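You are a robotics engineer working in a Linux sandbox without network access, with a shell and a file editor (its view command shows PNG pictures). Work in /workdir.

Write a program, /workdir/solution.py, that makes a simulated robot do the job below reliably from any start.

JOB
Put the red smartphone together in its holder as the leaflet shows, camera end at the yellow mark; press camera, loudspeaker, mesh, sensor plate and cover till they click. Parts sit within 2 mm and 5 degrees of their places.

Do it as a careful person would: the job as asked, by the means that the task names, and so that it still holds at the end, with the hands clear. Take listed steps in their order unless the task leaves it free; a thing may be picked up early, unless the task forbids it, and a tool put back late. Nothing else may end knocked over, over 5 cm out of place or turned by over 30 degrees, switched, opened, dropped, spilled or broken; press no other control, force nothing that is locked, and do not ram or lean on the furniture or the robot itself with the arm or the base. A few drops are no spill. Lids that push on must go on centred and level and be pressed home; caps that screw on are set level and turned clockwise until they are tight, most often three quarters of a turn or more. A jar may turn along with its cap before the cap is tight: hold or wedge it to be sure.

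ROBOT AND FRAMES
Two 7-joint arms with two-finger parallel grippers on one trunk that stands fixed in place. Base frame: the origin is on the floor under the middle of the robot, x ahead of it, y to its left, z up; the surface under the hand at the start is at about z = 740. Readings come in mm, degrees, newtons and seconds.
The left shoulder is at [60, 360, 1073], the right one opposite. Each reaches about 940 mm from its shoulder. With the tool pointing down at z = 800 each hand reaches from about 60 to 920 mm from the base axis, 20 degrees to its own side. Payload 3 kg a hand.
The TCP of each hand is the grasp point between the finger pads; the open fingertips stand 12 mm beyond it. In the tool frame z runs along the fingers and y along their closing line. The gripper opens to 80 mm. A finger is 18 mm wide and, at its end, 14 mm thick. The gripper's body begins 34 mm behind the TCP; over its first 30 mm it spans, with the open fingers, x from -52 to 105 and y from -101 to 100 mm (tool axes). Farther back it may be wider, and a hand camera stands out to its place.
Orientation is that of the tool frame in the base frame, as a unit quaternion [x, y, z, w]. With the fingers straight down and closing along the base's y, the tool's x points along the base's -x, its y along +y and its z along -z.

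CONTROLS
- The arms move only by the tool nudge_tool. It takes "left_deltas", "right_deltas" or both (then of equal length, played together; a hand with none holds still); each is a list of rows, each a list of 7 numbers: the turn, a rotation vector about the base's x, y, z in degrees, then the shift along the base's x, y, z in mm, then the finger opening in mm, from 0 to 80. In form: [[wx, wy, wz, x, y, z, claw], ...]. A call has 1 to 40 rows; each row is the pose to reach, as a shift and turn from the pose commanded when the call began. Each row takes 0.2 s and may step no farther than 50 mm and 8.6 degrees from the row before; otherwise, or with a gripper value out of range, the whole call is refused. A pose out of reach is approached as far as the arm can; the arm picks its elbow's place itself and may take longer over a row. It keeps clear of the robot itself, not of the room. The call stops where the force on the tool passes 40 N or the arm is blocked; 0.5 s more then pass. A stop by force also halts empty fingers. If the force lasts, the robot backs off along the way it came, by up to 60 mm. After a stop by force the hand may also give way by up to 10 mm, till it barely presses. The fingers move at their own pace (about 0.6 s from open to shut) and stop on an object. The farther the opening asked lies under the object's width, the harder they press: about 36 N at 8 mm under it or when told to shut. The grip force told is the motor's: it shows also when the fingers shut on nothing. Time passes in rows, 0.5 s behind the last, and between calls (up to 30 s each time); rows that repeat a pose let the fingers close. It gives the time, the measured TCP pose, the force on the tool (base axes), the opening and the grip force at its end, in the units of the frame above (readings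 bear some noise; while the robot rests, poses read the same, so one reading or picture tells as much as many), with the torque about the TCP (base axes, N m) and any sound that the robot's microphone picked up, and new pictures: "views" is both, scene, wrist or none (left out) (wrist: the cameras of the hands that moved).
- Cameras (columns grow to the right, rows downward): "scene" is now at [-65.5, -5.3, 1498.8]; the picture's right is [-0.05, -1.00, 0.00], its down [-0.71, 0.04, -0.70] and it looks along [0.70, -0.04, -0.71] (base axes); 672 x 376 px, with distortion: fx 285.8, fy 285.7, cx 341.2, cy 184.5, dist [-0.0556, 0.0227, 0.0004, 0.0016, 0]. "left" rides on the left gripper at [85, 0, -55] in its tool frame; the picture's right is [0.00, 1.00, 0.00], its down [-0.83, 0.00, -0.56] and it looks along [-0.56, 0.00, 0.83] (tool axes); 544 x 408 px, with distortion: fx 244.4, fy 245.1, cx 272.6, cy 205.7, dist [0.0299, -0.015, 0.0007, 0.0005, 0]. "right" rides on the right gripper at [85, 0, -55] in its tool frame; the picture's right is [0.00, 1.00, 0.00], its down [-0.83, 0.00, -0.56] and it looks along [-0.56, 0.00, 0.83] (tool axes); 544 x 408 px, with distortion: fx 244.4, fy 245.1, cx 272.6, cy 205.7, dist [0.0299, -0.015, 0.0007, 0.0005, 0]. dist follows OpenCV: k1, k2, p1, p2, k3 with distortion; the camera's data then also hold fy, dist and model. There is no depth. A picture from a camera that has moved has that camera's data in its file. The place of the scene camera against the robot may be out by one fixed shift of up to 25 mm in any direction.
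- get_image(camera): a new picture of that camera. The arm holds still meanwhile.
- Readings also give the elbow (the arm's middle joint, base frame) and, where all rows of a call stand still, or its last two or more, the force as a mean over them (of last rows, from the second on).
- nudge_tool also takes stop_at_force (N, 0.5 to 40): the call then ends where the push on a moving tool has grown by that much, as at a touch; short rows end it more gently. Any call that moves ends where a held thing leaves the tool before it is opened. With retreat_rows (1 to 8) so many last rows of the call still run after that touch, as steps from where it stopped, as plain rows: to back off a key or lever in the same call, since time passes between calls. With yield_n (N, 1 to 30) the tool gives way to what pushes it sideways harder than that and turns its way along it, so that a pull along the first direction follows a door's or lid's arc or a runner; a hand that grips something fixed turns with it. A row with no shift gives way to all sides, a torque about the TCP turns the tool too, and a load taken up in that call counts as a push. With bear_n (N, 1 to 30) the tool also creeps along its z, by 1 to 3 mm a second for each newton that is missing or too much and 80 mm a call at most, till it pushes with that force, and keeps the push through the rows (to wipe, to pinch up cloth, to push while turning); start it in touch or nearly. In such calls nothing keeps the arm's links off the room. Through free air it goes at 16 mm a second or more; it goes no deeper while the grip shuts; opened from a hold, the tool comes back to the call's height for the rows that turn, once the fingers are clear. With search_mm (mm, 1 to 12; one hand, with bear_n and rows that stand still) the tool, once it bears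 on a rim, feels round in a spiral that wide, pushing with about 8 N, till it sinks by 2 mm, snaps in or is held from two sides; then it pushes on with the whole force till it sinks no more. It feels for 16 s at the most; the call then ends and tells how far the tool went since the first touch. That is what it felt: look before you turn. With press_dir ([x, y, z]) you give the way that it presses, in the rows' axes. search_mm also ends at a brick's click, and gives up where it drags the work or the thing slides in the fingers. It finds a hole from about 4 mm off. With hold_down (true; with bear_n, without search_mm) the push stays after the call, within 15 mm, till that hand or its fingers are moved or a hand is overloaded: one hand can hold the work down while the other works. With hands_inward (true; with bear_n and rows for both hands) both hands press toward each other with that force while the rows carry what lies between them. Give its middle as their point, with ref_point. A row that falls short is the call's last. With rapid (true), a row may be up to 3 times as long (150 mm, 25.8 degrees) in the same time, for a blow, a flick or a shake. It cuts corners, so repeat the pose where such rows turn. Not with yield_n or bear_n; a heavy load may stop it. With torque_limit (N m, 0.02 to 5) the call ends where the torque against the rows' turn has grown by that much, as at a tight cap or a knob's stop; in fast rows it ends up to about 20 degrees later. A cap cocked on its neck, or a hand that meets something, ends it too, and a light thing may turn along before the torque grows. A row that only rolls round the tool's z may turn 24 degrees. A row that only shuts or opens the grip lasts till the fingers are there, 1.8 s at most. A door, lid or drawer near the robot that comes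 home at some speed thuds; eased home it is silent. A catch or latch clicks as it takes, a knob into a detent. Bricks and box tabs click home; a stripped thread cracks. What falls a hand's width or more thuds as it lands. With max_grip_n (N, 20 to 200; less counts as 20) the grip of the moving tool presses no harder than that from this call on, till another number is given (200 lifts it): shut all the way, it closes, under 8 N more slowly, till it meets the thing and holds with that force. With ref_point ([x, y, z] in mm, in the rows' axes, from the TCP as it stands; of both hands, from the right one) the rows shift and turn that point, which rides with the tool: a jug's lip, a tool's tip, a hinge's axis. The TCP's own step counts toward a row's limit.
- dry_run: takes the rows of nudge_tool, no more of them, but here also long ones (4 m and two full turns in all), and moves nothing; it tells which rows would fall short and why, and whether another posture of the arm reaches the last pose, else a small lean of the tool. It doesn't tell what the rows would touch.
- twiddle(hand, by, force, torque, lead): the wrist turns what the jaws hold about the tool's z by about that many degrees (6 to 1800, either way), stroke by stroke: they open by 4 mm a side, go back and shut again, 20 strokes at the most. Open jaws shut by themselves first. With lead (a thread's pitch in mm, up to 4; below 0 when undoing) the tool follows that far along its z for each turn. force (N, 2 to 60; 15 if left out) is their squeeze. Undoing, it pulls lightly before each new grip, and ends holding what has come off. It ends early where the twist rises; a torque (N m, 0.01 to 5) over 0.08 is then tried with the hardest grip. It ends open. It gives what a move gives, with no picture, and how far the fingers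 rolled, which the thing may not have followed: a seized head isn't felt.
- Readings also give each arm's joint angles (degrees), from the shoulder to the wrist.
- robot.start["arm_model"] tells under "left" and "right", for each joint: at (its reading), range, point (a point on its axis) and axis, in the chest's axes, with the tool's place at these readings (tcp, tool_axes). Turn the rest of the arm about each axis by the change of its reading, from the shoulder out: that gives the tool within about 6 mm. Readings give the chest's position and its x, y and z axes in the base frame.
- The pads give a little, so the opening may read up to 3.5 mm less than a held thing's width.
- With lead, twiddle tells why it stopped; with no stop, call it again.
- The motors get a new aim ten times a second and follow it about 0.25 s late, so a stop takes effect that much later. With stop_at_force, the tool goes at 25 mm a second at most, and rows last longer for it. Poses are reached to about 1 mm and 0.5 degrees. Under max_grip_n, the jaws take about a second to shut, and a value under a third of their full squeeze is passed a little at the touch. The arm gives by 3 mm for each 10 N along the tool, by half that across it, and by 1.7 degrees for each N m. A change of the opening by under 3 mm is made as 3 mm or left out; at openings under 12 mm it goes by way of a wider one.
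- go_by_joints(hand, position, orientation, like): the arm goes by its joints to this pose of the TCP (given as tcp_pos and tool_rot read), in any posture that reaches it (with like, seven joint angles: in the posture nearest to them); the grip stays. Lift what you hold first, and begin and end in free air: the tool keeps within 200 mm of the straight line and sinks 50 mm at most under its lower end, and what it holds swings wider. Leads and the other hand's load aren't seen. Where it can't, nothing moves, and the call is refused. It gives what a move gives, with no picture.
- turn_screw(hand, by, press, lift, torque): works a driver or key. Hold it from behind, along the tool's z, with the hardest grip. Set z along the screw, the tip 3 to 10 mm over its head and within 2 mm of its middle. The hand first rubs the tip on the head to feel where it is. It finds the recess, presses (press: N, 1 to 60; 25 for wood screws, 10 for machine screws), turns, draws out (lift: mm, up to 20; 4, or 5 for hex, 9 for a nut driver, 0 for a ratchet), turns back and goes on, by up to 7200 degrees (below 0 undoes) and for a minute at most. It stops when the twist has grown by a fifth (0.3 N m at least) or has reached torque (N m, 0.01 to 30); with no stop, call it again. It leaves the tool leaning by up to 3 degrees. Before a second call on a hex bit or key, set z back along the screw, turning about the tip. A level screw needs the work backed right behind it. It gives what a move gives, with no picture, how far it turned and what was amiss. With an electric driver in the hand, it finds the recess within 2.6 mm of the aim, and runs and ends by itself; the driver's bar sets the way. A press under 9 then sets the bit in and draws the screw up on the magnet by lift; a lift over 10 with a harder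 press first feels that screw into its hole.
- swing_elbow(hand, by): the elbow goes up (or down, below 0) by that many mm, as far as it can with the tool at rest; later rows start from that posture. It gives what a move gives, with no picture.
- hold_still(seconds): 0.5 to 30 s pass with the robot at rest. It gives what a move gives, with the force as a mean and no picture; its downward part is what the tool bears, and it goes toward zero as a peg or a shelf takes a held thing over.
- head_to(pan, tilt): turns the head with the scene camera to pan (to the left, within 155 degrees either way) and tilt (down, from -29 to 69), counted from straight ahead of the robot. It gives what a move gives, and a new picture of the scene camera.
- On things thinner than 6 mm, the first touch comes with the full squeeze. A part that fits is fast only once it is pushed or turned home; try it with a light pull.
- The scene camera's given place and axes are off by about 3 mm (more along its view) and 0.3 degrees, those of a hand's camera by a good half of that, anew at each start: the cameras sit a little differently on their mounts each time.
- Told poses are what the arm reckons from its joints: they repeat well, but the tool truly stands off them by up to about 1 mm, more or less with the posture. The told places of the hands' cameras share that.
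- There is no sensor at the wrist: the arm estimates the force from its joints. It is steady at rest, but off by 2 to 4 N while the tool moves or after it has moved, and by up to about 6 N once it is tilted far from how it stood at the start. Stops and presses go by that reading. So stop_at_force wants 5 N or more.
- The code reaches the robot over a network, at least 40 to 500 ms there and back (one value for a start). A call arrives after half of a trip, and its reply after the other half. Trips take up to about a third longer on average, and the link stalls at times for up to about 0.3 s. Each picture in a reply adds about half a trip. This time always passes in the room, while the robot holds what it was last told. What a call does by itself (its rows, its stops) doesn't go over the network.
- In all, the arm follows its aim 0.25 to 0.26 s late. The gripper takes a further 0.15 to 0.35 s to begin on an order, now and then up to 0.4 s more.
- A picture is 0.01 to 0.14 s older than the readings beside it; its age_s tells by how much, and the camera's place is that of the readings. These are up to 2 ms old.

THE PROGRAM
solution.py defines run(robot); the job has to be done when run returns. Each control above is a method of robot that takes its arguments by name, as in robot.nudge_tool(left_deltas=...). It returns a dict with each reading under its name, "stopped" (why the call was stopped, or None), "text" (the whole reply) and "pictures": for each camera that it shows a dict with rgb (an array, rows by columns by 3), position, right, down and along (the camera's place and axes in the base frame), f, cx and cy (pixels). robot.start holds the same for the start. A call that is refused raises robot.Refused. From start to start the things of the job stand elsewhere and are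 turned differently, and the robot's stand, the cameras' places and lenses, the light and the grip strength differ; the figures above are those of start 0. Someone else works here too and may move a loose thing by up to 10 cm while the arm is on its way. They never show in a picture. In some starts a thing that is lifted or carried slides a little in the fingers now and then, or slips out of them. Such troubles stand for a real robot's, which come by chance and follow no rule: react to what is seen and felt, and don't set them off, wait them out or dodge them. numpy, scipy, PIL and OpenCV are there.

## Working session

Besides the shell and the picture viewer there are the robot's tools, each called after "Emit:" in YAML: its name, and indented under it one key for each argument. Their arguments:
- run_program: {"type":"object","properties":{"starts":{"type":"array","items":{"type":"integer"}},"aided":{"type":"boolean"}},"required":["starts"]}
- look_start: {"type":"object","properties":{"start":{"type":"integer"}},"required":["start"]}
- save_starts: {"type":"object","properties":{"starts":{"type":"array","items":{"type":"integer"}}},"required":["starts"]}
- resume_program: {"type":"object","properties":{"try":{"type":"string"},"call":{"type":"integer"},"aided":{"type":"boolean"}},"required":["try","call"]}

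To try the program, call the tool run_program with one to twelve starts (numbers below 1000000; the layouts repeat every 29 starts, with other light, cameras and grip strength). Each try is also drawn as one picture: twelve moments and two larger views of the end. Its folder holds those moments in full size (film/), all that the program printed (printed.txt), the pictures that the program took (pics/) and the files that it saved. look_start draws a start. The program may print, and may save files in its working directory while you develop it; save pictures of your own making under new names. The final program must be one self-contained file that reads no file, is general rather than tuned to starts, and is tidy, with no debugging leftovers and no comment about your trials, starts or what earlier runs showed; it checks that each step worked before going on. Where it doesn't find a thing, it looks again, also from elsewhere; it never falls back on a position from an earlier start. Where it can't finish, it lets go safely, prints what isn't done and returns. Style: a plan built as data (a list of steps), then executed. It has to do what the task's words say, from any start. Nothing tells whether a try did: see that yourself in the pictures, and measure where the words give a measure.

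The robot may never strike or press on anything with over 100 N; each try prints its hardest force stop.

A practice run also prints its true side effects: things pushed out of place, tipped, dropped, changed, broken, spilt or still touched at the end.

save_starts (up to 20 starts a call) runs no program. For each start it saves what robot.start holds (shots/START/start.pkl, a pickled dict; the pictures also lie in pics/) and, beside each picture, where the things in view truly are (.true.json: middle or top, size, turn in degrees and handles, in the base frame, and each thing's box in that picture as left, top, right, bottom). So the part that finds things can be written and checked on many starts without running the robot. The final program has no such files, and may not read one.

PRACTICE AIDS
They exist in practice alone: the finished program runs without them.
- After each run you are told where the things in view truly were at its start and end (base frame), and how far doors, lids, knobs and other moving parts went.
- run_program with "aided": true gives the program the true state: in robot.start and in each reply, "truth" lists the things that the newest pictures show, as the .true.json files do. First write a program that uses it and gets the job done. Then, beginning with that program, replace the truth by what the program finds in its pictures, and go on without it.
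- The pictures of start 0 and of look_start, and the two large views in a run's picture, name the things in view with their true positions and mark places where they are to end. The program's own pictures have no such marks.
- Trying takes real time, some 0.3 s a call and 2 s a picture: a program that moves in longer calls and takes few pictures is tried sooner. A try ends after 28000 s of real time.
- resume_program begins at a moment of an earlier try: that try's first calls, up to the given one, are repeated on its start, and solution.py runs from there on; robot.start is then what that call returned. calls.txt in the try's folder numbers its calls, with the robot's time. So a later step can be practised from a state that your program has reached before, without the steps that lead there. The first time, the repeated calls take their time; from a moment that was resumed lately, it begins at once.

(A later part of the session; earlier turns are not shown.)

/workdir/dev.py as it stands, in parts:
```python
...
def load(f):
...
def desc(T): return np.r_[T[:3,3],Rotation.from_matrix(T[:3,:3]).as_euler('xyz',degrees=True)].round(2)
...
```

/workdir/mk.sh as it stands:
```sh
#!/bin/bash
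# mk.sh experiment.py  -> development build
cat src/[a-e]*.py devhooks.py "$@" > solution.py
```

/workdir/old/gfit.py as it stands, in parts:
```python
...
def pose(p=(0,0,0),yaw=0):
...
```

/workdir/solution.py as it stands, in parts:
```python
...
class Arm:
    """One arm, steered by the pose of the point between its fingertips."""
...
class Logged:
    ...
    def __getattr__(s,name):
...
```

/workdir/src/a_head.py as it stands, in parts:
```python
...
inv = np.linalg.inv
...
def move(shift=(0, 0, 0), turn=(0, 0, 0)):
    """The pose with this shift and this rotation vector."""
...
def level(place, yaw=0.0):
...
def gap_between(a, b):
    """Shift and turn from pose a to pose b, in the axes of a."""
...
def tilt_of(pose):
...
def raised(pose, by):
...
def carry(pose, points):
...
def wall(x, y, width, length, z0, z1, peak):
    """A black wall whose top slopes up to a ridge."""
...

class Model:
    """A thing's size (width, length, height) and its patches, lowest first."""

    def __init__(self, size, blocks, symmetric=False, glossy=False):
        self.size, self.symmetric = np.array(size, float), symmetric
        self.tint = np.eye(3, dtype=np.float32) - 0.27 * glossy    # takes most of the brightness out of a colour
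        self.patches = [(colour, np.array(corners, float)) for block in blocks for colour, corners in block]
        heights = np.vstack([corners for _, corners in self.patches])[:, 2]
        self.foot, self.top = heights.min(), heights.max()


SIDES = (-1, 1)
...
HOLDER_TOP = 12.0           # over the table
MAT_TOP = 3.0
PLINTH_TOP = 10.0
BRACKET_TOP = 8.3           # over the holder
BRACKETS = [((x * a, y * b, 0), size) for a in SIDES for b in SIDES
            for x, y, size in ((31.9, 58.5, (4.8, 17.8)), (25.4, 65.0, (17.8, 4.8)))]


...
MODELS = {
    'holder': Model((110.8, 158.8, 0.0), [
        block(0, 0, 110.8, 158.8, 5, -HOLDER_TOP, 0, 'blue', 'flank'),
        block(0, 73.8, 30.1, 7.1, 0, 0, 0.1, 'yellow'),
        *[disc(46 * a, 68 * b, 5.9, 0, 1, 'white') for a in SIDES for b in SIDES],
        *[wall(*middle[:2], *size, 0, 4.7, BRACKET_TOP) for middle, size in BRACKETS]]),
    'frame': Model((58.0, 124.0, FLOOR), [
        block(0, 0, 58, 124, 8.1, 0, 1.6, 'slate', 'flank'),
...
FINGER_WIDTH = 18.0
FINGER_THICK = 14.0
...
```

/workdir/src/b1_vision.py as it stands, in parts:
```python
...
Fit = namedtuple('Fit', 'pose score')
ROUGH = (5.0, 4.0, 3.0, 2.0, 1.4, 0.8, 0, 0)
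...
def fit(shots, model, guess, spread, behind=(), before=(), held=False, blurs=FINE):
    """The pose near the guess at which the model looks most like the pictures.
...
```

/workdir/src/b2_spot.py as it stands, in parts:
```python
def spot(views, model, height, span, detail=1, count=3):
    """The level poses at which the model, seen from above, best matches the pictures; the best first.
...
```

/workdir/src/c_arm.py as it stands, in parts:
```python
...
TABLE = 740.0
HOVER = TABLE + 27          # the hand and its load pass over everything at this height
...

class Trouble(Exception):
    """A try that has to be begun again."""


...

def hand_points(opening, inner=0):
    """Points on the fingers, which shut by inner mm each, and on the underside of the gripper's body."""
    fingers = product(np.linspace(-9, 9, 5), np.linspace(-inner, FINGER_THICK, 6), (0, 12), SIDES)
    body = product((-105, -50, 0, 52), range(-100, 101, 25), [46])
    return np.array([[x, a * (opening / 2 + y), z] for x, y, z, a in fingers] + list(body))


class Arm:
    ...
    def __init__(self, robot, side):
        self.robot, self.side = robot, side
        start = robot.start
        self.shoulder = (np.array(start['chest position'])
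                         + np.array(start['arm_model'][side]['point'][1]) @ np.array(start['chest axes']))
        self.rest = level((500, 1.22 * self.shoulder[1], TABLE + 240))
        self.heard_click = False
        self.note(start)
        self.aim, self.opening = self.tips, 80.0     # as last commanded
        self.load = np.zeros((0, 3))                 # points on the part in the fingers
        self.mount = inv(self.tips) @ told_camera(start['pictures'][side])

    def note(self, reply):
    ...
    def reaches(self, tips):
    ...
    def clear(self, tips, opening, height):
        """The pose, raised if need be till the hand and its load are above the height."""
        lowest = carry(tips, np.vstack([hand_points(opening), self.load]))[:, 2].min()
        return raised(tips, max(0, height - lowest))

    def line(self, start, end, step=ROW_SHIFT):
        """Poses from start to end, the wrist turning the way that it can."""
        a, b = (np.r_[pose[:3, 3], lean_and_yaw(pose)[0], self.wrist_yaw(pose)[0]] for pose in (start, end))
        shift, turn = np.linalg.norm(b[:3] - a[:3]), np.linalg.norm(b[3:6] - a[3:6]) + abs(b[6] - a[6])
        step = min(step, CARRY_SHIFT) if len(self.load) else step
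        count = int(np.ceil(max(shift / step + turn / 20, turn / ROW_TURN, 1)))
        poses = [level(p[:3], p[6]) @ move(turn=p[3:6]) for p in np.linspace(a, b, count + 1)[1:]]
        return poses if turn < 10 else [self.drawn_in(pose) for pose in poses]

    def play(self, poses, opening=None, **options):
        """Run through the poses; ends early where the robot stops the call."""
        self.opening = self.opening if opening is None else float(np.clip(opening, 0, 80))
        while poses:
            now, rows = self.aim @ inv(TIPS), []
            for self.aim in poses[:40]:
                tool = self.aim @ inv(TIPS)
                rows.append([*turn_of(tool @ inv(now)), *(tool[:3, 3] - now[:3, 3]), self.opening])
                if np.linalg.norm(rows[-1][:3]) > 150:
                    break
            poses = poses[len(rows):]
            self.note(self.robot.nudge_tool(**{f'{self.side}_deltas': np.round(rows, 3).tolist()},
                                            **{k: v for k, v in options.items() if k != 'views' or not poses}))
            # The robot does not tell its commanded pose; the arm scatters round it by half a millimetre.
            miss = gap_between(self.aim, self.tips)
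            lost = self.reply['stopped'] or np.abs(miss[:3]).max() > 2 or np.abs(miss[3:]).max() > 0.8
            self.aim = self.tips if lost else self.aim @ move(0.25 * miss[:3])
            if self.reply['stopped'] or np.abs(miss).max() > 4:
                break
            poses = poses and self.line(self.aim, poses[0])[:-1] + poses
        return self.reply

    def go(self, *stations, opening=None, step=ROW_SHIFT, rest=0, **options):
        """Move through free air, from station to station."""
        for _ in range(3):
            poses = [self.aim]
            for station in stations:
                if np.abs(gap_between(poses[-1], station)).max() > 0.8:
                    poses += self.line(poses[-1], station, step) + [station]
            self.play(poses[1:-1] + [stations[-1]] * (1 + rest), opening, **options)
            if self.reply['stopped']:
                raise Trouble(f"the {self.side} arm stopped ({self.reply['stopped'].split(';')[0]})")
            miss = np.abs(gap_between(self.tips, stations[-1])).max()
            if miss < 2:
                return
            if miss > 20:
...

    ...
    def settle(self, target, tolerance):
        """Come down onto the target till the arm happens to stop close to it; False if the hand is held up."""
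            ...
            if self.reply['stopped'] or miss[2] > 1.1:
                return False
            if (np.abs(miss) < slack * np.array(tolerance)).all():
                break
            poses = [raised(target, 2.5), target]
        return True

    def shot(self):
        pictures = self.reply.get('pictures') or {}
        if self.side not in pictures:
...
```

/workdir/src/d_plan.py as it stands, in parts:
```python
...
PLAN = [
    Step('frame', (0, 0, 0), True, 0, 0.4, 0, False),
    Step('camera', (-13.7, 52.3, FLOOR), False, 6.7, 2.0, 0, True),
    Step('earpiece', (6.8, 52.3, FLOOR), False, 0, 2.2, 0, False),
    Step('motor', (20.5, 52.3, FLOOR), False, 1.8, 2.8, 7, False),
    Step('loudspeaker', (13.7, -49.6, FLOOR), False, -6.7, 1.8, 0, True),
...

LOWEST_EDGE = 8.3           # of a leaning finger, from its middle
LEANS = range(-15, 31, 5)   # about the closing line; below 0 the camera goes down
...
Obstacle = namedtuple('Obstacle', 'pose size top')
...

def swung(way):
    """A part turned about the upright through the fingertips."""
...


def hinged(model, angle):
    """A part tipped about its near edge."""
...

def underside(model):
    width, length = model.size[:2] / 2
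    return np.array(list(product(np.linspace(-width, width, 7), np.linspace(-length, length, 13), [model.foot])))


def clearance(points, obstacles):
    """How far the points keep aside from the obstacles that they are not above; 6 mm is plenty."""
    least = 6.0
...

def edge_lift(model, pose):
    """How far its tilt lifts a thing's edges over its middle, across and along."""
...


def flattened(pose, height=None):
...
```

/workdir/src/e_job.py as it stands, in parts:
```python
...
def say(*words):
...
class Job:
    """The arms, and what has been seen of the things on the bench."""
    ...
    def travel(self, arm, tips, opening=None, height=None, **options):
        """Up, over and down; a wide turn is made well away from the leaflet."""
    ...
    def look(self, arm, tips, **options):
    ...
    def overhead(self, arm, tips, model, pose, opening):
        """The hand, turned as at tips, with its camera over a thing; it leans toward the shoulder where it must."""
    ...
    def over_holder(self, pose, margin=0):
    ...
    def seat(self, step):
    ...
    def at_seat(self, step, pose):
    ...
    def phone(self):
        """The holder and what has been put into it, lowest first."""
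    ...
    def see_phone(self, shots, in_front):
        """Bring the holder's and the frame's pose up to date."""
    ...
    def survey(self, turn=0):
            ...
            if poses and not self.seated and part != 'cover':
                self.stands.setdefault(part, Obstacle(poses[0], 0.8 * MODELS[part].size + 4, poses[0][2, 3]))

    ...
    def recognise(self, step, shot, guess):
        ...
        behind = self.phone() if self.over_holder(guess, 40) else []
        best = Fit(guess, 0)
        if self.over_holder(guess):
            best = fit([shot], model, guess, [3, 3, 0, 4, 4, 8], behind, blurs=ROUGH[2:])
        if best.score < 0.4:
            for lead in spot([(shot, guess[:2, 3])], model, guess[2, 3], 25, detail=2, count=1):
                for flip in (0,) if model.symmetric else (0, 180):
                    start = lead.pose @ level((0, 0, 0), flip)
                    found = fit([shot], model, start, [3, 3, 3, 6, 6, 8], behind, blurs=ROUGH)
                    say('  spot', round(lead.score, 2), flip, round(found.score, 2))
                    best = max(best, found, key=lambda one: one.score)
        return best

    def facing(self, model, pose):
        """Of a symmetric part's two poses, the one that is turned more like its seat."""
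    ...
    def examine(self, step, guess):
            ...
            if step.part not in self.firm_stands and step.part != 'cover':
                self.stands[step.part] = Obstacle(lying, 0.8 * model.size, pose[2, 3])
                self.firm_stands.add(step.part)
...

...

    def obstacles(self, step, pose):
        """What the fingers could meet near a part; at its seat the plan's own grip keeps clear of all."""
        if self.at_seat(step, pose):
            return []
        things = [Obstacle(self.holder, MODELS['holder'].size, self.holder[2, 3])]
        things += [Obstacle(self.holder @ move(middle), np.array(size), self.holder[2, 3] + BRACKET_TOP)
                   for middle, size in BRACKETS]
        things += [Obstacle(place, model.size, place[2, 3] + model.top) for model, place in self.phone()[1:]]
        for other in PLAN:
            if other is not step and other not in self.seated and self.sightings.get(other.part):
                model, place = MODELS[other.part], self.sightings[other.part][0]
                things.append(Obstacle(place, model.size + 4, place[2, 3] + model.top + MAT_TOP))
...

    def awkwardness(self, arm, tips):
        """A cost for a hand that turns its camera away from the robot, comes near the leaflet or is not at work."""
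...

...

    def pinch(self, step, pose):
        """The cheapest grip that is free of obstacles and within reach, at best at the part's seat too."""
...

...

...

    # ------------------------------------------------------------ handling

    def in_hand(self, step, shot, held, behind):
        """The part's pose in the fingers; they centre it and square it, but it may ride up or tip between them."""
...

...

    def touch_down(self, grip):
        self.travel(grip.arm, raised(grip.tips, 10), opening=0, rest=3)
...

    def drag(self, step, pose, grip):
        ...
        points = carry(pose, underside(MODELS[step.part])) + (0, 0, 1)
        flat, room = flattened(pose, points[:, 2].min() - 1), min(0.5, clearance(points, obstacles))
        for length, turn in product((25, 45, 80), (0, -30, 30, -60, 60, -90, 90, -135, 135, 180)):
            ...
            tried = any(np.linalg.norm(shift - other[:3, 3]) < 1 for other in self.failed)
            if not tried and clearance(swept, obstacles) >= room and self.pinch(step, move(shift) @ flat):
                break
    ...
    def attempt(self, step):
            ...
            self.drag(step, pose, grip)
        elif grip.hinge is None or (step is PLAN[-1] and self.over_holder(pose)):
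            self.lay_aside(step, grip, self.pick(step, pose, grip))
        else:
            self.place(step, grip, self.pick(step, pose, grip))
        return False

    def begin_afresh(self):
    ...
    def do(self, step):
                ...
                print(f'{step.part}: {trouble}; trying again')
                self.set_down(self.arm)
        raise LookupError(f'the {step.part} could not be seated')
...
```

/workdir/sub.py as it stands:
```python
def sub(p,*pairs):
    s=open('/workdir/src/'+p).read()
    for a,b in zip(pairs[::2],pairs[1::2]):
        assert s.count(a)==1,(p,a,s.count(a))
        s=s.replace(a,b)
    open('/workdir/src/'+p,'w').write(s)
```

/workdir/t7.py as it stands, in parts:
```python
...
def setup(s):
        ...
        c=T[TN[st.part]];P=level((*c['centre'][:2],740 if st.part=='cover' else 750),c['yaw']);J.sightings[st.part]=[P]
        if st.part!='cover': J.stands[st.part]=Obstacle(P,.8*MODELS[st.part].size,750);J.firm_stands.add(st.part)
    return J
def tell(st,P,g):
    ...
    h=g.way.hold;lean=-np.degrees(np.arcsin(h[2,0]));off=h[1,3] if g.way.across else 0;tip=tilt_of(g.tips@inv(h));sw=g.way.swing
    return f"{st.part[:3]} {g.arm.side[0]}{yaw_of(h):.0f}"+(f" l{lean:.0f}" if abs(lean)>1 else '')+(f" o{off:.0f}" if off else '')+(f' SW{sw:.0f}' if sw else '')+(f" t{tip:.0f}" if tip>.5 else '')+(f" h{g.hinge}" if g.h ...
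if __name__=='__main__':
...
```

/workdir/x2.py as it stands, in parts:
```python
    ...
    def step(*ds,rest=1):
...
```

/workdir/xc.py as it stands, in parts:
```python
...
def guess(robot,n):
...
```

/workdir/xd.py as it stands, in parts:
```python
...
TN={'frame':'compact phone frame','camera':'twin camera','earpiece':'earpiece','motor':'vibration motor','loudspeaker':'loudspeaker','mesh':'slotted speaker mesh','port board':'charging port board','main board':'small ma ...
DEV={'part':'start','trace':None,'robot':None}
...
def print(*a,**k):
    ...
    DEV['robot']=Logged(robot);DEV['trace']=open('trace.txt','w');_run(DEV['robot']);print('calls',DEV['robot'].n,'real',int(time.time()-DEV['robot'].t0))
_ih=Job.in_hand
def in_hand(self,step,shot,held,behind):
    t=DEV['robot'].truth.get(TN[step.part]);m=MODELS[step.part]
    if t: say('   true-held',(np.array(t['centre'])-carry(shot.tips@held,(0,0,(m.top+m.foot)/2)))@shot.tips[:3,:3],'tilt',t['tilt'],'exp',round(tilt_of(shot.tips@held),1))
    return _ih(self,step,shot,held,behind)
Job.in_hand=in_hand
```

```bash
cd /workdir; cat > /tmp/e1.py <<'E'
import sys; sys.path.insert(0,'/workdir')
from sub import sub
sub('a_head.py',
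'''class Model:
    """A thing's size (width, length, height) and its patches, lowest first."""
''','''Box = namedtuple('Box', 'pose size')    # the pose is that of its top


def box_round(patches):
    corners = np.vstack([corners for _, corners in patches])
    low, high = corners.min(axis=0), corners.max(axis=0)
    return Box(move((*(low + high)[:2] / 2, high[2])), (high - low)[:2])


class Model:
    """A thing's size (width, length, height), its patches, lowest first, and boxes round its blocks."""
''',
'''        self.foot, self.top = heights.min(), heights.max()
''','''        self.foot, self.top = heights.min(), heights.max()
        self.boxes = [box_round(block) for block in blocks]
''',
'''BRACKET_TOP = 8.3           # over the holder
BRACKETS = [((x * a, y * b, 0), size) for a in SIDES for b in SIDES
            for x, y, size in ((31.9, 58.5, (4.8, 17.8)), (25.4, 65.0, (17.8, 4.8)))]
''','',
'''        *[wall(*middle[:2], *size, 0, 4.7, BRACKET_TOP) for middle, size in BRACKETS]]),
''','''        *[wall(x * a, y * b, *size, 0, 4.7, 8.3) for a in SIDES for b in SIDES
          for x, y, size in ((31.9, 58.5, (4.8, 17.8)), (25.4, 65.0, (17.8, 4.8)))]]),
''')
sub('c_arm.py',
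'''    fingers = product(np.linspace(-9, 9, 5), np.linspace(-inner, FINGER_THICK, 6), (0, 12), SIDES)
''','''    fingers = product(np.linspace(-9, 9, 7), np.linspace(-inner, FINGER_THICK, 8), (0, 12), SIDES)
''',
'''def hand_points(''','''@cache
def hand_points(''',
'''        self.load = np.zeros((0, 3))                 # points on the part in the fingers
''','''        self.load = None                             # the part in the fingers: its model and its pose there
''',
'''        lowest = carry(tips, np.vstack([hand_points(opening), self.load]))[:, 2].min()
        return raised(tips, max(0, height - lowest))
''','''        lowest = carry(tips, hand_points(round(opening)))[:, 2].min()
        if self.load:
            lowest = min(lowest, carry(tips @ self.load.pose, underside(self.load.model))[:, 2].min())
        return raised(tips, max(0, height - lowest))
''',
'''if len(self.load) else step''','''if self.load else step''',
'''            self.note(self.robot.nudge_tool(**{f'{self.side}_deltas': np.round(rows, 3).tolist()},
                                            **{k: v for k, v in options.items() if k != 'views' or not poses}))
''','''            try:
                self.note(self.robot.nudge_tool(**{f'{self.side}_deltas': np.round(rows, 3).tolist()},
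                                                **{k: v for k, v in options.items() if k != 'views' or not poses}))
            except self.robot.Refused as refusal:
                self.aim = self.tips
                raise Trouble(f'a move was refused ({refusal})') from refusal
''',
'''            if self.reply['stopped']:
                raise Trouble(f"the {self.side} arm stopped ({self.reply['stopped'].split(';')[0]})")
            miss = np.abs(gap_between(self.tips, stations[-1])).max()
''','''            if (stop := self.reply['stopped']):
                if self.load or 'left the tool' not in stop:    # shut fingers that leave a part are no loss
                    raise Trouble(f"the {self.side} arm {stop.split(';')[0]}")
                continue
            miss = np.abs(gap_between(self.tips, stations[-1])).max()
''',
'''class Trouble(Exception):''','''Thing = namedtuple('Thing', 'model pose')


class Trouble(Exception):''',
'''@cache
def hand_points(''','''def underside(model):
    width, length = model.size[:2] / 2
    return np.array(list(product(np.linspace(-width, width, 9), np.linspace(-length, length, 17), [model.foot])))


@cache
def hand_points(''')
s=open('/workdir/src/d_plan.py').read()
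i=s.index('LOWEST_EDGE = 8.3');j=s.index('def swung(way)')
s=s[:i]+'''LOWEST_EDGE = 8.8           # of a leaning finger, from its middle
LEANS = range(-15, 36, 5)   # about the closing line; below 0 the camera goes down
SWINGS = (0, -10, 10, -20, 20)
BRACKETS_BEGIN = 39.0       # fingers farther than this from the frame's middle meet the holder's brackets
BACK_OF_BENCH = 170.0       # behind the holder's middle, where the leaflet leans
DETOUR = 100.0              # the cost of laying a part down to take it again
TRIES = 12

# hold: the fingertips' pose on the part.  swing: how far the closing fingers turn the part.
# direct: the part can be put into its seat like this.
Way = namedtuple('Way', 'cost hold across width swing direct')
# tips: the fingertips' pose as the part is taken.  way: None for a fingertip on its top.
# hinge: None if the part cannot go to its seat in this grip.
Grip = namedtuple('Grip', 'arm tips opening way hinge')


@cache
def ways_to_hold(step):
    """The ways of taking a part between the fingers, the best first."""
    model, ways = MODELS[step.part], []
    for across in (True, False):
        width, length = model.size[[0, 1] if across else [1, 0]]
        offsets = np.array([0, -0.4, 0.4, -0.8, 0.8, -1, 1]) * min(length / 2 + 2, 48)
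        spots = [(offset, model.foot + 0.3, False) for offset in offsets]
        if across == step.across:
            spots += [(offset, step.height, True) for offset in (offsets if length > 70 else [step.offset])
                      if abs(offset) < BRACKETS_BEGIN]
        for (offset, height, direct), flip, lean, swing in product(spots if width < 70 else (), (0, 180), LEANS, SWINGS):
            height += 0.6 * LOWEST_EDGE * abs(np.sin(np.radians(lean)))    # a mere corner has to reach deeper
            upright = level((0, offset, height), flip + 90) if across else level((offset, 0, height), flip)
            cost = abs(lean) + 3 * abs(swing) + (0.2 * abs(offset) if direct else DETOUR + 25 * abs(offset) / length)
            ways.append(Way(cost, upright @ move(turn=(0, lean, 0)), across, width, swing, direct))
    return sorted(ways, key=lambda way: way.cost)


'''+s[j:]
i=s.index('def underside(model)');j=s.index('def edge_lift')
s=s[:i]+'''def bite(model, pose, tips, across):
    """How far the pads reach down the part's sides, at the side where that is less."""
    edges = [[(a / 2, t, 1) if across else (t, a / 2, 1) for t in np.linspace(-0.5, 0.5, 41)] for a in SIDES]
    edges = carry(inv(tips) @ pose, edges * model.size)
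    return np.where(np.abs(edges[..., 0]) < 8, edges[..., 2], 0).max(axis=1).min()


class Obstacles:
    """Upright boxes that the hand and its load have to keep out of."""

    def __init__(self, boxes):
        self.frames = np.array([inv(flattened(box.pose))[:2] for box in boxes])
        self.halves = np.array([box.size / 2 for box in boxes])
        self.tops = np.array([box.pose[2, 3] for box in boxes])[:, None]

    def aside(self, points):
        """How far each point is beside each box."""
        within = self.frames[:, :, :3] @ points.T + self.frames[:, :, 3:]
        return (np.abs(within) - self.halves[:, :, None]).max(axis=1)

    def lift(self, points, ground):
        """How far the points have to rise to pass over the ground and the boxes; below 0 if they may sink."""
        over_boxes = (self.tops - points[:, 2])[self.aside(points) < 0.7]
        return 0.3 + over_boxes.max(initial=ground - points[:, 2].min())

    def clearance(self, points):
        """How far the points keep aside from the boxes that they are not above; 6 mm is plenty."""
        return self.aside(points)[points[:, 2] < self.tops].min(initial=6)


'''+s[j:]
open('/workdir/src/d_plan.py','w').write(s)

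s=open('/workdir/src/e_job.py').read()
i=s.index('    def obstacles(self, step, pose):');j=s.index('    def awkwardness(')
s=s[:i]+'''    def obstacles(self, step, pose):
        """What the fingers could meet near a part."""
        boxes = [Box(place @ box.pose, box.size) for model, place in self.phone() for box in model.boxes]
        for other in PLAN:
            if other is not step and other not in self.seated and self.sightings.get(other.part):
                model, place = MODELS[other.part], self.sightings[other.part][0]
                boxes.append(Box(raised(place, model.top + MAT_TOP), model.size[:2] + 4))
        boxes += [stand for stand in self.stands.values() if np.linalg.norm(stand.pose[:3, 3] - pose[:3, 3]) > 5]
        return Obstacles(boxes)

'''+s[j:]
i=s.index('    def pinch(self, step, pose):');j=s.index('    # ------------------------------------------------------------ handling')
s=s[:i]+'''    def pinch(self, step, pose, limit=np.inf):
        """The cheapest grip that is free of obstacles and within reach, at best at the part's seat too."""
        model, obstacles, best = MODELS[step.part], self.obstacles(step, pose), None
        lowest = carry(pose, underside(model))[:, 2].min()
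        stances = [pose] + [flattened(pose, lowest - model.foot)] * int(tilt_of(pose) > 4)   # as the hand takes it to lie
        for way, arm, stance in product(ways_to_hold(step), self.arms, stances):
            if way.cost >= limit:
                break
            if way.direct and stance is not pose:
                continue
            for cost, grip in self.grips(step, way, arm, pose, stance, obstacles, min(lowest, TABLE + MAT_TOP + 1)):
                if cost < limit and all(np.abs(gap_between(grip.tips, other)).max() > 3 for other in self.failed):
                    best, limit = grip, cost
        return best

    def grips(self, step, way, arm, pose, stance, obstacles, ground):
        """One way of holding a part, with a wide and a narrow opening, each with its cost."""
        model, squared = MODELS[step.part], stance @ swung(way)
        planned = way.direct and not way.swing and self.at_seat(step, pose)    # the plan has left room for this grip

        def least_hinge(place, start):
            angles = [0] if way.across else range(start, 11, 2)
            return next((angle for angle in angles if arm.reaches(place @ hinged(model, angle) @ way.hold)), None)

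        if (tipped := least_hinge(squared, step.hinge * planned)) is None:
            return
        if way.swing and obstacles.clearance(carry(raised(squared, 2), underside(model))) < 0:
            return
        squared = squared @ hinged(model, tipped)
        tips, askew = squared @ way.hold, np.radians(abs(way.swing))
        hinge = least_hinge(self.seat(step), step.hinge) if way.direct else None
        cost = way.cost + self.awkwardness(arm, tips) + (DETOUR * way.direct if hinge is None else 0.7 * hinge)
        if planned:
            yield cost + 0.5 * tipped, Grip(arm, tips, way.width + 5, way, hinge)
            return
        for room in (7, 2.5):
            opening = min(80, round(way.width / np.cos(askew) + FINGER_WIDTH * np.tan(askew) + 2 * room))
            points = carry(tips, hand_points(opening, room))
            lift = max(obstacles.lift(points, ground), -way.width * np.sin(np.radians(tipped)))
            depth = bite(model, pose @ swung(way), raised(tips, lift), way.across)
            risk = (6 - obstacles.clearance(points + (0, 0, lift))) ** 2 + 60 * max(0, 2.2 - depth) + 3 * max(0, lift)
            if depth > 1:
                taken = way._replace(hold=inv(squared) @ raised(tips, lift))
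                yield cost + 2 * tipped + 5 * (room < 7) + risk, Grip(arm, raised(tips, lift), opening, taken, hinge)

'''+s[j:]
i=s.index('    def in_hand(self');j=s.index('    def touch_down(')
s=s[:i]+'''    def in_hand(self, step, arm, shot, behind):
        """Measure the part in the fingers; they centre it and square it, but it may ride up or tip between them."""
        model, held = arm.load
        spread = [0.2, 0, 1.5, 2, 0, 0] if step.across else [0, 0.2, 1.5, 0, 2, 0]
        found = fit([shot], model, shot.tips @ held, spread, behind, held=True)
        say('  held', gap_between(shot.tips @ held, found.pose), round(found.score, 2))
        arm.load = Thing(model, inv(shot.tips) @ found.pose)

    def pick(self, step, pose, grip):
        arm, tips, way = grip.arm, grip.tips, grip.way
        self.failed.append(tips)
        self.travel(arm, arm.clear(tips, grip.opening, HOVER), opening=grip.opening, rest=2)
        down = arm.settle(tips, (0.7, 0.7, 0.3))
        miss = gap_between(arm.tips, tips)
        say('  at grip', arm.side, desc(way.hold), way.swing, round(grip.opening), grip.hinge, down, miss)
        if miss[2] < -1.6:
            raise Trouble('the fingers did not get down beside it')
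        arm.grip(0, max_grip_n=20, views='wrist')
        say('  gap', arm.gap)
        if not 0.8 * way.width - 3 < arm.gap < way.width + 2:
            raise Trouble(f'the fingers closed to {arm.gap:.1f} mm on it')
        arm.load = Thing(MODELS[step.part], move((miss[0], 0, miss[2]), (0, miss[4], 0)) @ inv(way.hold))
        if grip.hinge is not None:
            self.in_hand(step, arm, arm.shot(), self.phone() if self.over_holder(pose) else [])
        arm.go(raised(arm.aim, 6), step=3)
        self.begin_afresh()

    def let_go(self, step, arm, room=5):
        """Open, wider if the fingers still press on something, and rise."""
        if arm.load:
            place = arm.tips @ arm.load.pose
            self.last_seen[step.part] = flattened(place, min(place[2, 3], TABLE + 15) - 1)
        for _ in range(3):
            arm.grip(arm.gap + room)
            if arm.squeeze < 4:
                break
        arm.load = None
        arm.go(arm.clear(raised(arm.aim, 6), arm.gap, HOVER), step=10)

    def set_down(self, step, arm):
        """Lower whatever the fingers hold till it is borne, and let go."""
        if arm.load:
            arm.grip(0)
            if arm.gap > 2:
                arm.play(arm.line(arm.aim, raised(arm.aim, TABLE - arm.aim[2, 3]), 2.0), stop_at_force=6)
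        self.let_go(step, arm)

    def place(self, step, grip):
        arm, model = grip.arm, MODELS[step.part]

        def goal():
            """Fingers that reach deeper than planned let the part go from higher up."""
            lowest = carry(inv(arm.load.pose), [(a * LOWEST_EDGE, 0, 0) for a in SIDES])[:, 2].min()
            return raised(self.seat(step) @ hinged(model, grip.hinge) @ inv(arm.load.pose), max(0, step.height - lowest))

        gap = arm.gap
        above = self.look(arm, self.overhead(arm, goal(), model, self.seat(step), gap))
        self.see_phone([above], [(model, arm.tips @ arm.load.pose)])
        beside = self.look(arm, raised(goal(), 11 if model.size[1] > 100 else 7))
        if abs(arm.gap - gap) > 2:
            raise Trouble('it slipped in the fingers')
        self.in_hand(step, arm, beside, self.phone())
        self.see_phone([above, beside], [(model, shot.tips @ arm.load.pose) for shot in (above, beside)])
        if arm.settle(raised(goal(), 3.5), (0.3, 0.3, 0.6)):
            arm.settle(raised(goal(), 0.5), (0.3, 0.3, 0.6))
        say('  placed', arm.reply['stopped'], gap_between(self.seat(step) @ hinged(model, grip.hinge), arm.tips @ arm.load.pose))
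        self.let_go(step, arm, 14 if step.across else 5)
        self.last_seen[step.part] = self.seat(step)

    def lay_aside(self, step, grip):
        """Lay a part on an empty stand or before the holder, where it can be taken with a better grip."""
        arm, model = grip.arm, MODELS[step.part]
        empty = [self.stands[other.part] for other in PLAN
                 if other.part in self.firm_stands and (other is step or other in self.seated)]
        places = [stand.pose for stand in empty if (stand.size > np.minimum(model.size[:2] + 8, (40, 90))).all()]
        places += [self.holder @ move((side, -back - model.size[1] / 2, -HOLDER_TOP))
                   for back in (105, 145, 185) for side in (0, -45, 45)]
        for place, turn in product(places, (0, 180, 90, -90)):
            place = place @ level((0, 0, -model.foot), turn)
            goal = place @ inv(arm.load.pose)
            points = np.vstack([carry(goal, hand_points(round(arm.gap) + 8)), carry(raised(place, 3), underside(model))])
            if arm.reaches(goal) and self.obstacles(step, place).clearance(points) > 4:
                if self.pinch(step, self.facing(model, place), 0.7 * DETOUR):
                    break
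        else:
            raise Trouble('there is no place to lay it down')
        say('  aside', desc(place))
        self.travel(arm, raised(goal, 8))
        self.set_down(step, arm)

'''+s[j:]
open('/workdir/src/e_job.py','w').write(s)
sub('e_job.py',
'''min(0.5, clearance(points, obstacles))''','''min(0.5, obstacles.clearance(points))''',
'''clearance(swept, obstacles) >= room''','''obstacles.clearance(swept) >= room''',
'''Obstacle(poses[0], 0.8 * MODELS[part].size + 4, poses[0][2, 3]))''','''Box(poses[0], 0.8 * MODELS[part].size[:2] + 4))''',
'''Obstacle(lying, 0.8 * model.size, pose[2, 3])''','''Box(lying, 0.8 * model.size[:2])''',
'''        elif grip.hinge is None or (step is PLAN[-1] and self.over_holder(pose)):
            self.lay_aside(step, grip, self.pick(step, pose, grip))
        else:
            self.place(step, grip, self.pick(step, pose, grip))
        return False
''','''            return False
        self.pick(step, pose, grip)
        if grip.hinge is None or (step is PLAN[-1] and self.over_holder(pose)):
            self.lay_aside(step, grip)
        else:
            self.place(step, grip)
        return False
''',
'''self.set_down(self.arm)''','''self.set_down(step, self.arm)''',
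'''        best = Fit(guess, 0)
        if self.over_holder(guess):
            best = fit([shot], model, guess, [3, 3, 0, 4, 4, 8], behind, blurs=ROUGH[2:])
        if best.score < 0.4:
            for lead in spot([(shot, guess[:2, 3])], model, guess[2, 3], 25, detail=2, count=1):
                for flip in (0,) if model.symmetric else (0, 180):
                    start = lead.pose @ level((0, 0, 0), flip)
                    found = fit([shot], model, start, [3, 3, 3, 6, 6, 8], behind, blurs=ROUGH)
                    say('  spot', round(lead.score, 2), flip, round(found.score, 2))
                    best = max(best, found, key=lambda one: one.score)
        return best
''','''        best, enough = Fit(guess, 0), 0.55
        if self.over_holder(guess):
            best, enough = fit([shot], model, guess, [3, 3, 0, 4, 4, 8], behind, blurs=ROUGH[2:]), 0.4
        for height, span in ((guess[2, 3], 25), (TABLE + MAT_TOP, 60), (TABLE + 15, 60)):
            if best.score > enough:
                break
            for lead in spot([(shot, guess[:2, 3])], model, height, span, detail=2, count=1 + span // 60):
                for flip in (0,) if model.symmetric else (0, 180):
                    start = lead.pose @ level((0, 0, 0), flip)
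                    found = fit([shot], model, start, [3, 3, 3, 6, 6, 8], behind, blurs=ROUGH)
                    say('  spot', round(lead.score, 2), flip, desc(found.pose), round(found.score, 2))
                    expected = np.linalg.norm(found.pose[:2, 3] - guess[:2, 3]) < 12
                    if found.score > max(best.score, 0.2 if expected else 0.35):
                        best = found
        return best
''')
E
python /tmp/e1.py && sed -i 's/Obstacle(P,.8\*MODELS\[st.part\].size,750)/Box(P,.8*MODELS[st.part].size[:2])/' t7.py && python - <<'E'
s=open('/workdir/xd.py').read()
s=s[:s.index('_ih=Job.in_hand')]+'''_ih=Job.in_hand
def in_hand(self,step,arm,shot,behind):
    t=DEV['robot'].truth.get(TN[step.part]);m,held=arm.load
    if t: say('   true-held',(np.array(t['centre'])-carry(shot.tips@held,(0,0,(m.top+m.foot)/2)))@shot.tips[:3,:3],'tilt',t['tilt'],'exp',round(tilt_of(shot.tips@held),1))
    return _ih(self,step,arm,shot,behind)
Job.in_hand=in_hand
'''
open('/workdir/xd.py','w').write(s)
E
time python t7.py 2>&1 | cut -c1-260
```

```text
0 fra l90; cam r180 h8; ear r180 h6; mot r180 h7; lou r180; mes r180 l-10; por r180; mai r90 l-10 o0; sen r90 o0; bat r90; cov r90 o0 0.5
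1 fra l90; cam r180 h8; ear r180 h6; mot r180 h7; lou r180; mes r180 l-10; por r180; mai r90 l-10; sen r90; bat r90 l-5 o-0; cov r-90 o19 tight 0.2
2 fra l90; cam r180 h8; ear r180 h6; mot r180 h7; lou r180; mes r180 l-10; por r180; mai r90 l-10 o0; sen r90; bat r90; cover DRAG 25 0.2
3 fra l90; cam l-0; ear l0 h2; mot l-0 h7; lou l0; mes l0 l10; por r180; mai r-90 l20 o-0; sen l90 l-15; bat r90 l-5 o-0; cov l-90 o0 0.1
4 fra l90; cam r180 h8; ear r180 h6; mot r180 h7; lou r180; mes r180 l-10; por r180; mai r90 l-10; sen r90 o0; bat r90; cov r-90 l5 o38 0.2
5 fra l90; cam l-0 l-15 t2; ear l0 l-10 h4; mot r180 h9; lou r180; mes r180 l-10; por r180; mai r90 l-10 o-0; sen r90 l-10; bat r90; cov r-90 o0 0.1
6 fra l90; cam r180 h8; ear r180 h6; mot r180 h7; lou r180; mes r180 l-10; por r180; mai r90 l-10 o0; sen r90; bat r90 l-5; cov r-90 0.1
7 fra l90; cam r180 h8; ear r180 h6; mot r180 h7; lou r180; mes r180 l-10; por r180; mai r90 l-10 o0; sen r90; bat r90; cov r-90 0.1
8 fra l90; cam r180 l-10 h10; ear r180 l-5 h10; mot l-0 l-5 h9; lou l0; mes l0 l10; por r180; mai r90 l-10 o0; sen r90 l-10; bat r90; cov r90 0.1
9 fra l90 o0; cam r180 h8; ear r180 h6; mot r180 h7; lou r180; mes r180 l-10; por r180; mai r90 l-10; sen r90; bat r90; cov r90 o0 0.1
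10 fra l90 o-0; cam r180 h8; ear r180 h6; mot r180 h7; lou r180; mes r180 l-10; por r180; mai r90 l-10 o0; sen r90 o0; bat r90; cov l90 l-10 tight 0.1
11 fra l90; cam r180 h8; ear r180 h6; mot r180 h7; lou r180; mes r180 l-10; por r180; mai r90 l-10 o0; sen r90; bat r90; cov l-90 l-15 o38 hNone 0.2
12 fra l90; cam r180 h8; ear r180 h6; mot r180 h7; lou r180; mes r180 l-10; por r180; mai r90 l-10; sen r90; bat r90; cov l-90 l35 o-19 SW-20 0.2
13 fra l90; cam l0; ear l0 h2; mot l0 h7; lou l0; mes l0 l10; por r180; mai r-90 l20; sen r-90 l20; bat r90 l-5; cov l90 o38 tight 0.2
14 fra l90; cam r180 h8; ear r180 h6; mot r180 h7; lou r180; mes r180 l-10; por r180; mai r90 l-10; sen r90; bat r90 l-5; cov l90 o-0 0.1
15 fra l90; cam l0 t6; ear l0 h2; mot l-0 h7; lou l0; mes l-0 l10; por r180; mai r-90 l20; sen r-90 l20 o-0; bat r90 l-15; cov l-90 0.1
16 fra l90; cam r180 h8; ear r180 h6; mot r180 h7; lou r180; mes r180 l-10; por r180; mai r90 l-10; sen r90; bat r90; cov r-90 o0 0.1
17 fra l90; cam r180 h8; ear r180 h6; mot r180 h7; lou r180; mes r180 l-10; por r180; mai r90 l-10; sen r90 o-0; bat r90 o-0; cov r90 o0 0.1
18 fra l90; cam l0; ear l-0 h2; mot l0 h7; lou l-0; mes l-0 l10; por r180; mai r-90 l20 o0; sen r-90 l20 o-0; bat r90 l-5; cov l-90 0.1
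19 fra l90; cam r180 h8; ear r180 h6; mot r180 h7; lou r180; mes r180 l-10; por r180; mai r90 l-10; sen r90; bat r90; cov r90 o19 0.1
20 fra l90; cam l-0 l-5 t8; ear l0 l-10; mot l0 h7; lou l0; mes l0 l10; por r180; mai r-90 l20; sen r-90 l20; bat r-90 l20; cov l-90 l-10 o-19 0.2
21 fra l90 o0; cam l0 l-10 h2; ear l0 l-5 h6; mot r180 h9; lou r180; mes r180 l-10; por r180; mai r90 l-10; sen r90 l-10; bat r90; cov r90 o0 0.1
22 fra l90; cam r180 h8; ear r180 h6; mot r180 h7; lou r180; mes r180 l-10; por r180; mai r90 l-10; sen r90 o0; bat r90 l-5 o0; cov l-90 l30 o38 0.3
23 fra l90; cam r180 h8; ear r180 h6; mot r180 h7; lou r180; mes r180 l-10; por r180; mai r90 l-10; sen r90 o0; bat r90 l-5; cov r-90 o-0 0.1
24 fra l90 o0; cam r180 h8; ear r180 h6; mot r180 h7; lou r180; mes r180 l-10; por r180; mai r90 l-10; sen r90; bat r90 l-5; cov r-90 o-0 0.1
25 fra l90; cam r180 h8; ear r180 h6; mot r180 h7; lou r180; mes r180 l-10; por r180; mai r90 l-10; sen r90 o-0; bat r90; cov r-90 o-19 0.1
26 fra l90; cam l-0; ear l0 h2; mot l0 h7; lou l0; mes l0 l10; por r180; mai r-90 l20 o-0; sen r-90 l20; bat r90 l-5; cov l-90 o-0 0.1
27 fra l90 o-0; cam r180 h8; ear r180 h6; mot r180 h7; lou r180; mes r180 l-10; por r180; mai r90 l-10 o-0; sen r90; bat r90; cov r90 0.1
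28 fra l90 o0; cam r-0; ear r0; mot r0 h7; lou r0; mes r-0 l10; por r0; mai r-90 l30 o0 SW-10; sen r90 l-10; bat r90 l-10; cov r-90 o-0 0.1
real	0m4.764s
user	0m4.628s
sys	0m0.079s
```

```bash
cd /workdir; python - <<'E'
from sub import sub
sub('e_job.py','60 * max(0, 2.2 - depth)','80 * max(0, 1.75 - depth)')
s=open('t7.py').read().replace('if off else','if abs(off)>.5 else');open('t7.py','w').write(s)
E
python t7.py | cut -c1-200 | sed -n '1p;13p;21p;29p'
cat > xf.py <<'E'

# ---- fault injection: every part is dropped once on its way
FAULT={'rows':None,'done':set(),'rng':None}
_pick=Job.pick
def pick(self,step,pose,grip):
    _pick(self,step,pose,grip)
    if FAULT['rng'] is None: FAULT['rng']=np.random.default_rng(int(abs(self.robot.start['left_tcp_pos'][0]*1000+self.robot.start['right_tcp_pos'][1]*10))+SEED)
    if step.part not in FAULT['done']: FAULT['done'].add(step.part);FAULT['rows']=int(FAULT['rng'].integers(1,19))
Job.pick=pick
SEED=0
def nudge_tool(s,**kw):
    call=Logged.__getattr__(s,'nudge_tool');side='left' if 'left_deltas' in kw else 'right';rows=kw[side+'_deltas']
    if rows[-1][6]>0: FAULT['rows']=None
    if FAULT['rows'] is None: return call(**kw)
    k=FAULT['rows']
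    if k>=len(rows): FAULT['rows']-=len(rows);return call(**kw)
    FAULT['rows']=None
    rows=[list(r) for r in (rows+[rows[-1]]*4)[:k+4]]
    for r in rows[k:]: r[6]=min(80,max(DEV['gap']+8,14))
    kw[side+'_deltas']=rows;kw.pop('views',None)
    o=call(**kw);o['stopped']='stopped in row 0: the held thing left the tool'
    say('DROP at',o[side+'_tcp_pos']);return o
Logged.nudge_tool=nudge_tool
_note=Arm.note
def note(self,reply):
    _note(self,reply)
    if getattr(self,'load',None): DEV['gap']=self.gap
Arm.note=note
_do2=Job.do
def do(self,step):
    try: _do2(self,step)
    except LookupError as e:
        t=DEV['robot'].truth.get(TN[step.part]);print('FAILED',e,t['centre'],t['yaw'],t['tilt'])
        if step is PLAN[0]: raise
Job.do=do
Job.look_over=lambda self: None
E
./mk.sh xd.py xf.py; python -c "import ast;ast.parse(open('solution.py').read())"
```

```text
0 fra l90; cam r180 h8; ear r180 h6; mot r180 h7; lou r180; mes r180; por r180; mai r90; sen r90; bat r90; cov r90 0.5
12 fra l90; cam r180 h8; ear r180 h6; mot r180 h7; lou r180; mes r180; por r180; mai r90; sen r90; bat r90; cov l-90 l35 o-19 SW-20 0.1
20 fra l90; cam l-0 l-5 t8; ear l0 l-10; mot l0 h7; lou l0; mes l-0; por r180; mai r-90 l20; sen r-90 l20; bat r-90 l20; cov l-90 l-10 o-19 0.2
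28 fra l90; cam r-0; ear r0; mot r0 h7; lou r0; mes r-0; por r0; mai r-90 l30 SW-10; sen r90 l-10; bat r90 l-10; cov r-90 0.1
```

Emit:
run_program:
  starts: [30,32]
  aided: true

```text
start 30: the program ran to its end; ended at 1659 s after 619 calls; force stops 0; side effects: none; picture: runs/023_start30/film.png
truly, at the start (base frame, mm): compact phone frame middle [730.0, 190.0, 752.0], turned -88.0 degrees; earpiece middle [688.0, -234.0, 752.0], turned -90.0 degrees; vibration motor middle [638.0, -232.0, 752.0], turned -96.0 degrees; charging port board middle [740.0, -237.0, 752.0], turned -96.0 degrees; small main board middle [846.0, -241.0, 752.0], turned -91.0 degrees; compact battery middle [834.0, -159.0, 753.0], turned -95.0 degrees; twin camera middle [760.0, -156.0, 753.0], turned -97.0 degrees; loudspeaker middle [704.0, -153.0, 752.0], turned -90.0 degrees; slotted speaker mesh middle [648.0, -151.0, 751.0], turned -93.0 degrees; fingerprint sensor plate middle [792.0, -239.0, 750.0], turned -95.0 degrees; compact back cover middle [703.0, 75.0, 747.0], turned 84.0 degrees; parts mat middle [731.0, 146.0, 745.0], turned -90.0 degrees; new small screen middle [640.0, -370.0, 752.0], turned -90.0 degrees; parts mat middle [728.0, -370.0, 745.0], turned -90.0 degrees; parts mat middle [742.0, -197.0, 745.0], turned -93.0 degrees; keypad middle [712.0, -505.0, 762.0], turned -90.0 degrees
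truly, at the end (base frame, mm): compact phone frame middle [748.0, -30.0, 754.0], turned -90.0 degrees; earpiece middle [800.0, -37.0, 758.0], turned -90.0 degrees; vibration motor middle [801.0, -15.0, 765.0], turned -62.0 degrees; charging port board middle [650.0, -75.0, 749.0], turned -93.0 degrees; small main board middle [780.0, -30.0, 757.0], turned -90.0 degrees; compact battery middle [738.0, -30.0, 758.0], turned -90.0 degrees; twin camera middle [800.0, -16.0, 759.0], turned -90.0 degrees; loudspeaker middle [698.0, -44.0, 758.0], turned -91.0 degrees; slotted speaker mesh middle [694.0, -44.0, 761.0], turned -90.0 degrees; fingerprint sensor plate middle [859.0, -33.0, 742.0], turned -51.0 degrees; compact back cover middle [748.0, -30.0, 761.0], turned -90.0 degrees; new small screen middle [640.0, -370.0, 752.0], turned -90.0 degrees; keypad middle [712.0, -505.0, 762.0], turned -90.0 degrees; parts mat middle [728.0, -370.0, 745.0], turned -90.0 degrees; front cover middle [738.0, -505.0, 760.0], turned -90.0 degrees; cracked small screen middle [764.0, -505.0, 760.0], turned -90.0 degrees
frame: the left arm stopped in row 0: the held thing left the tool; trying again
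camera: the right arm stopped in row 0: the held thing left the tool; trying again
earpiece: the right arm stopped in row 0: the held thing left the tool; trying again
motor: the right arm stopped in row 0: the held thing left the tool; trying again
motor: the fingers did not get down beside it; trying again
motor: the fingers did not get down beside it; trying again
motor: the fingers did not get down beside it; trying again
motor: the fingers did not get down beside it; trying again
motor: the fingers did not get down beside it; trying again
motor: the fingers did not get down beside it; trying again
motor: the fingers did not get down beside it; trying again
motor: the fingers did not get down beside it; trying again
motor: the fingers did not get down beside it; trying again
FAILED the motor could not be seated [801.0, -18.0, 765.0] -62.0 0
loudspeaker: the right arm stopped in row 0: the held thing left the tool; trying again
mesh: the right arm stopped in row 0: the held thing left the tool; trying again
port board: the right arm stopped in row 0: the held thing left the tool; trying again
FAILED the port board was not found [650.0, -75.0, 749.0] -93.0 92
main board: the right arm stopped in row 0: the held thing left the tool; trying again
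sensor plate: the right arm stopped in row 0: the held thing left the tool; trying again
FAILED the sensor plate was not found [859.0, -33.0, 742.0] -51.0 180
cover: the right arm stopped in row 0: the held thing left the tool; trying again
FAILED the cover could not be seated [748.0, -30.0, 761.0] -90.0 2
calls 619 real 1082

start 32: the program ran to its end; ended at 1179 s after 482 calls; force stops 0; side effects: none; picture: runs/023_start32/film.png
truly, at the start (base frame, mm): compact phone frame middle [664.0, 277.0, 752.0], turned -89.0 degrees; earpiece middle [612.0, -148.0, 752.0], turned -87.0 degrees; vibration motor middle [562.0, -147.0, 752.0], turned -93.0 degrees; charging port board middle [664.0, -148.0, 752.0], turned -93.0 degrees; small main board middle [770.0, -149.0, 752.0], turned -88.0 degrees; compact battery middle [755.0, -67.0, 753.0], turned -92.0 degrees; twin camera middle [681.0, -66.0, 753.0], turned -94.0 degrees; loudspeaker middle [625.0, -66.0, 752.0], turned -87.0 degrees; slotted speaker mesh middle [569.0, -65.0, 751.0], turned -90.0 degrees; fingerprint sensor plate middle [716.0, -149.0, 750.0], turned -92.0 degrees; compact back cover middle [598.0, 49.0, 745.0], turned 88.0 degrees; new small screen middle [640.0, -270.0, 752.0], turned -90.0 degrees; parts mat middle [728.0, -270.0, 745.0], turned -90.0 degrees; parts mat middle [663.0, 233.0, 745.0], turned -91.0 degrees; parts mat middle [664.0, -108.0, 745.0], turned -90.0 degrees; keypad middle [712.0, -405.0, 762.0], turned -90.0 degrees
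truly, at the end (base frame, mm): compact phone frame middle [748.0, 70.0, 754.0], turned -90.0 degrees; earpiece middle [795.0, 6.0, 742.0], turned -105.0 degrees; compact back cover middle [748.0, 70.0, 759.0], turned -90.0 degrees; keypad middle [712.0, -405.0, 762.0], turned -90.0 degrees; new small screen middle [640.0, -270.0, 752.0], turned -90.0 degrees; front cover middle [738.0, -405.0, 760.0], turned -90.0 degrees; cracked small screen middle [764.0, -405.0, 760.0], turned -90.0 degrees; red scrap tray middle [738.0, -535.0, 751.0], turned -90.0 degrees; parts mat middle [663.0, 233.0, 745.0], turned -91.0 degrees; parts mat middle [728.0, -270.0, 745.0], turned -90.0 degrees; parts mat middle [639.0, -109.0, 745.0], turned -94.0 degrees
frame: the left arm stopped in row 0: the held thing left the tool; trying again
camera: the left arm stopped in row 0: the held thing left the tool; trying again
earpiece: the left arm stopped in row 0: the held thing left the tool; trying again
earpiece: the fingers closed to 0.0 mm on it; trying again
earpiece: the fingers closed to 0.0 mm on it; trying again
earpiece: the fingers did not get down beside it; trying again
earpiece: the fingers did not get down beside it; trying again
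earpiece: the fingers did not get down beside it; trying again
earpiece: the fingers did not get down beside it; trying again
earpiece: the fingers did not get down beside it; trying again
earpiece: the fingers did not get down beside it; trying again
FAILED the earpiece could not be seated [795.0, 6.0, 742.0] -105.0 180
motor: the left arm stopped in row 0: the held thing left the tool; trying again
loudspeaker: the left arm stopped in row 0: the held thing left the tool; trying again
port board: the left arm stopped in row 0: the held thing left the tool; trying again
main board: the right arm stopped in row 0: the held thing left the tool; trying again
main board: the left arm stopped in row 3 (left hand): the held thing left the tool; trying again
sensor plate: the left arm stopped in row 0: the held thing left the tool; trying again
cover: the left arm stopped in row 0: the held thing left the tool; trying again
calls 482 real 692
```

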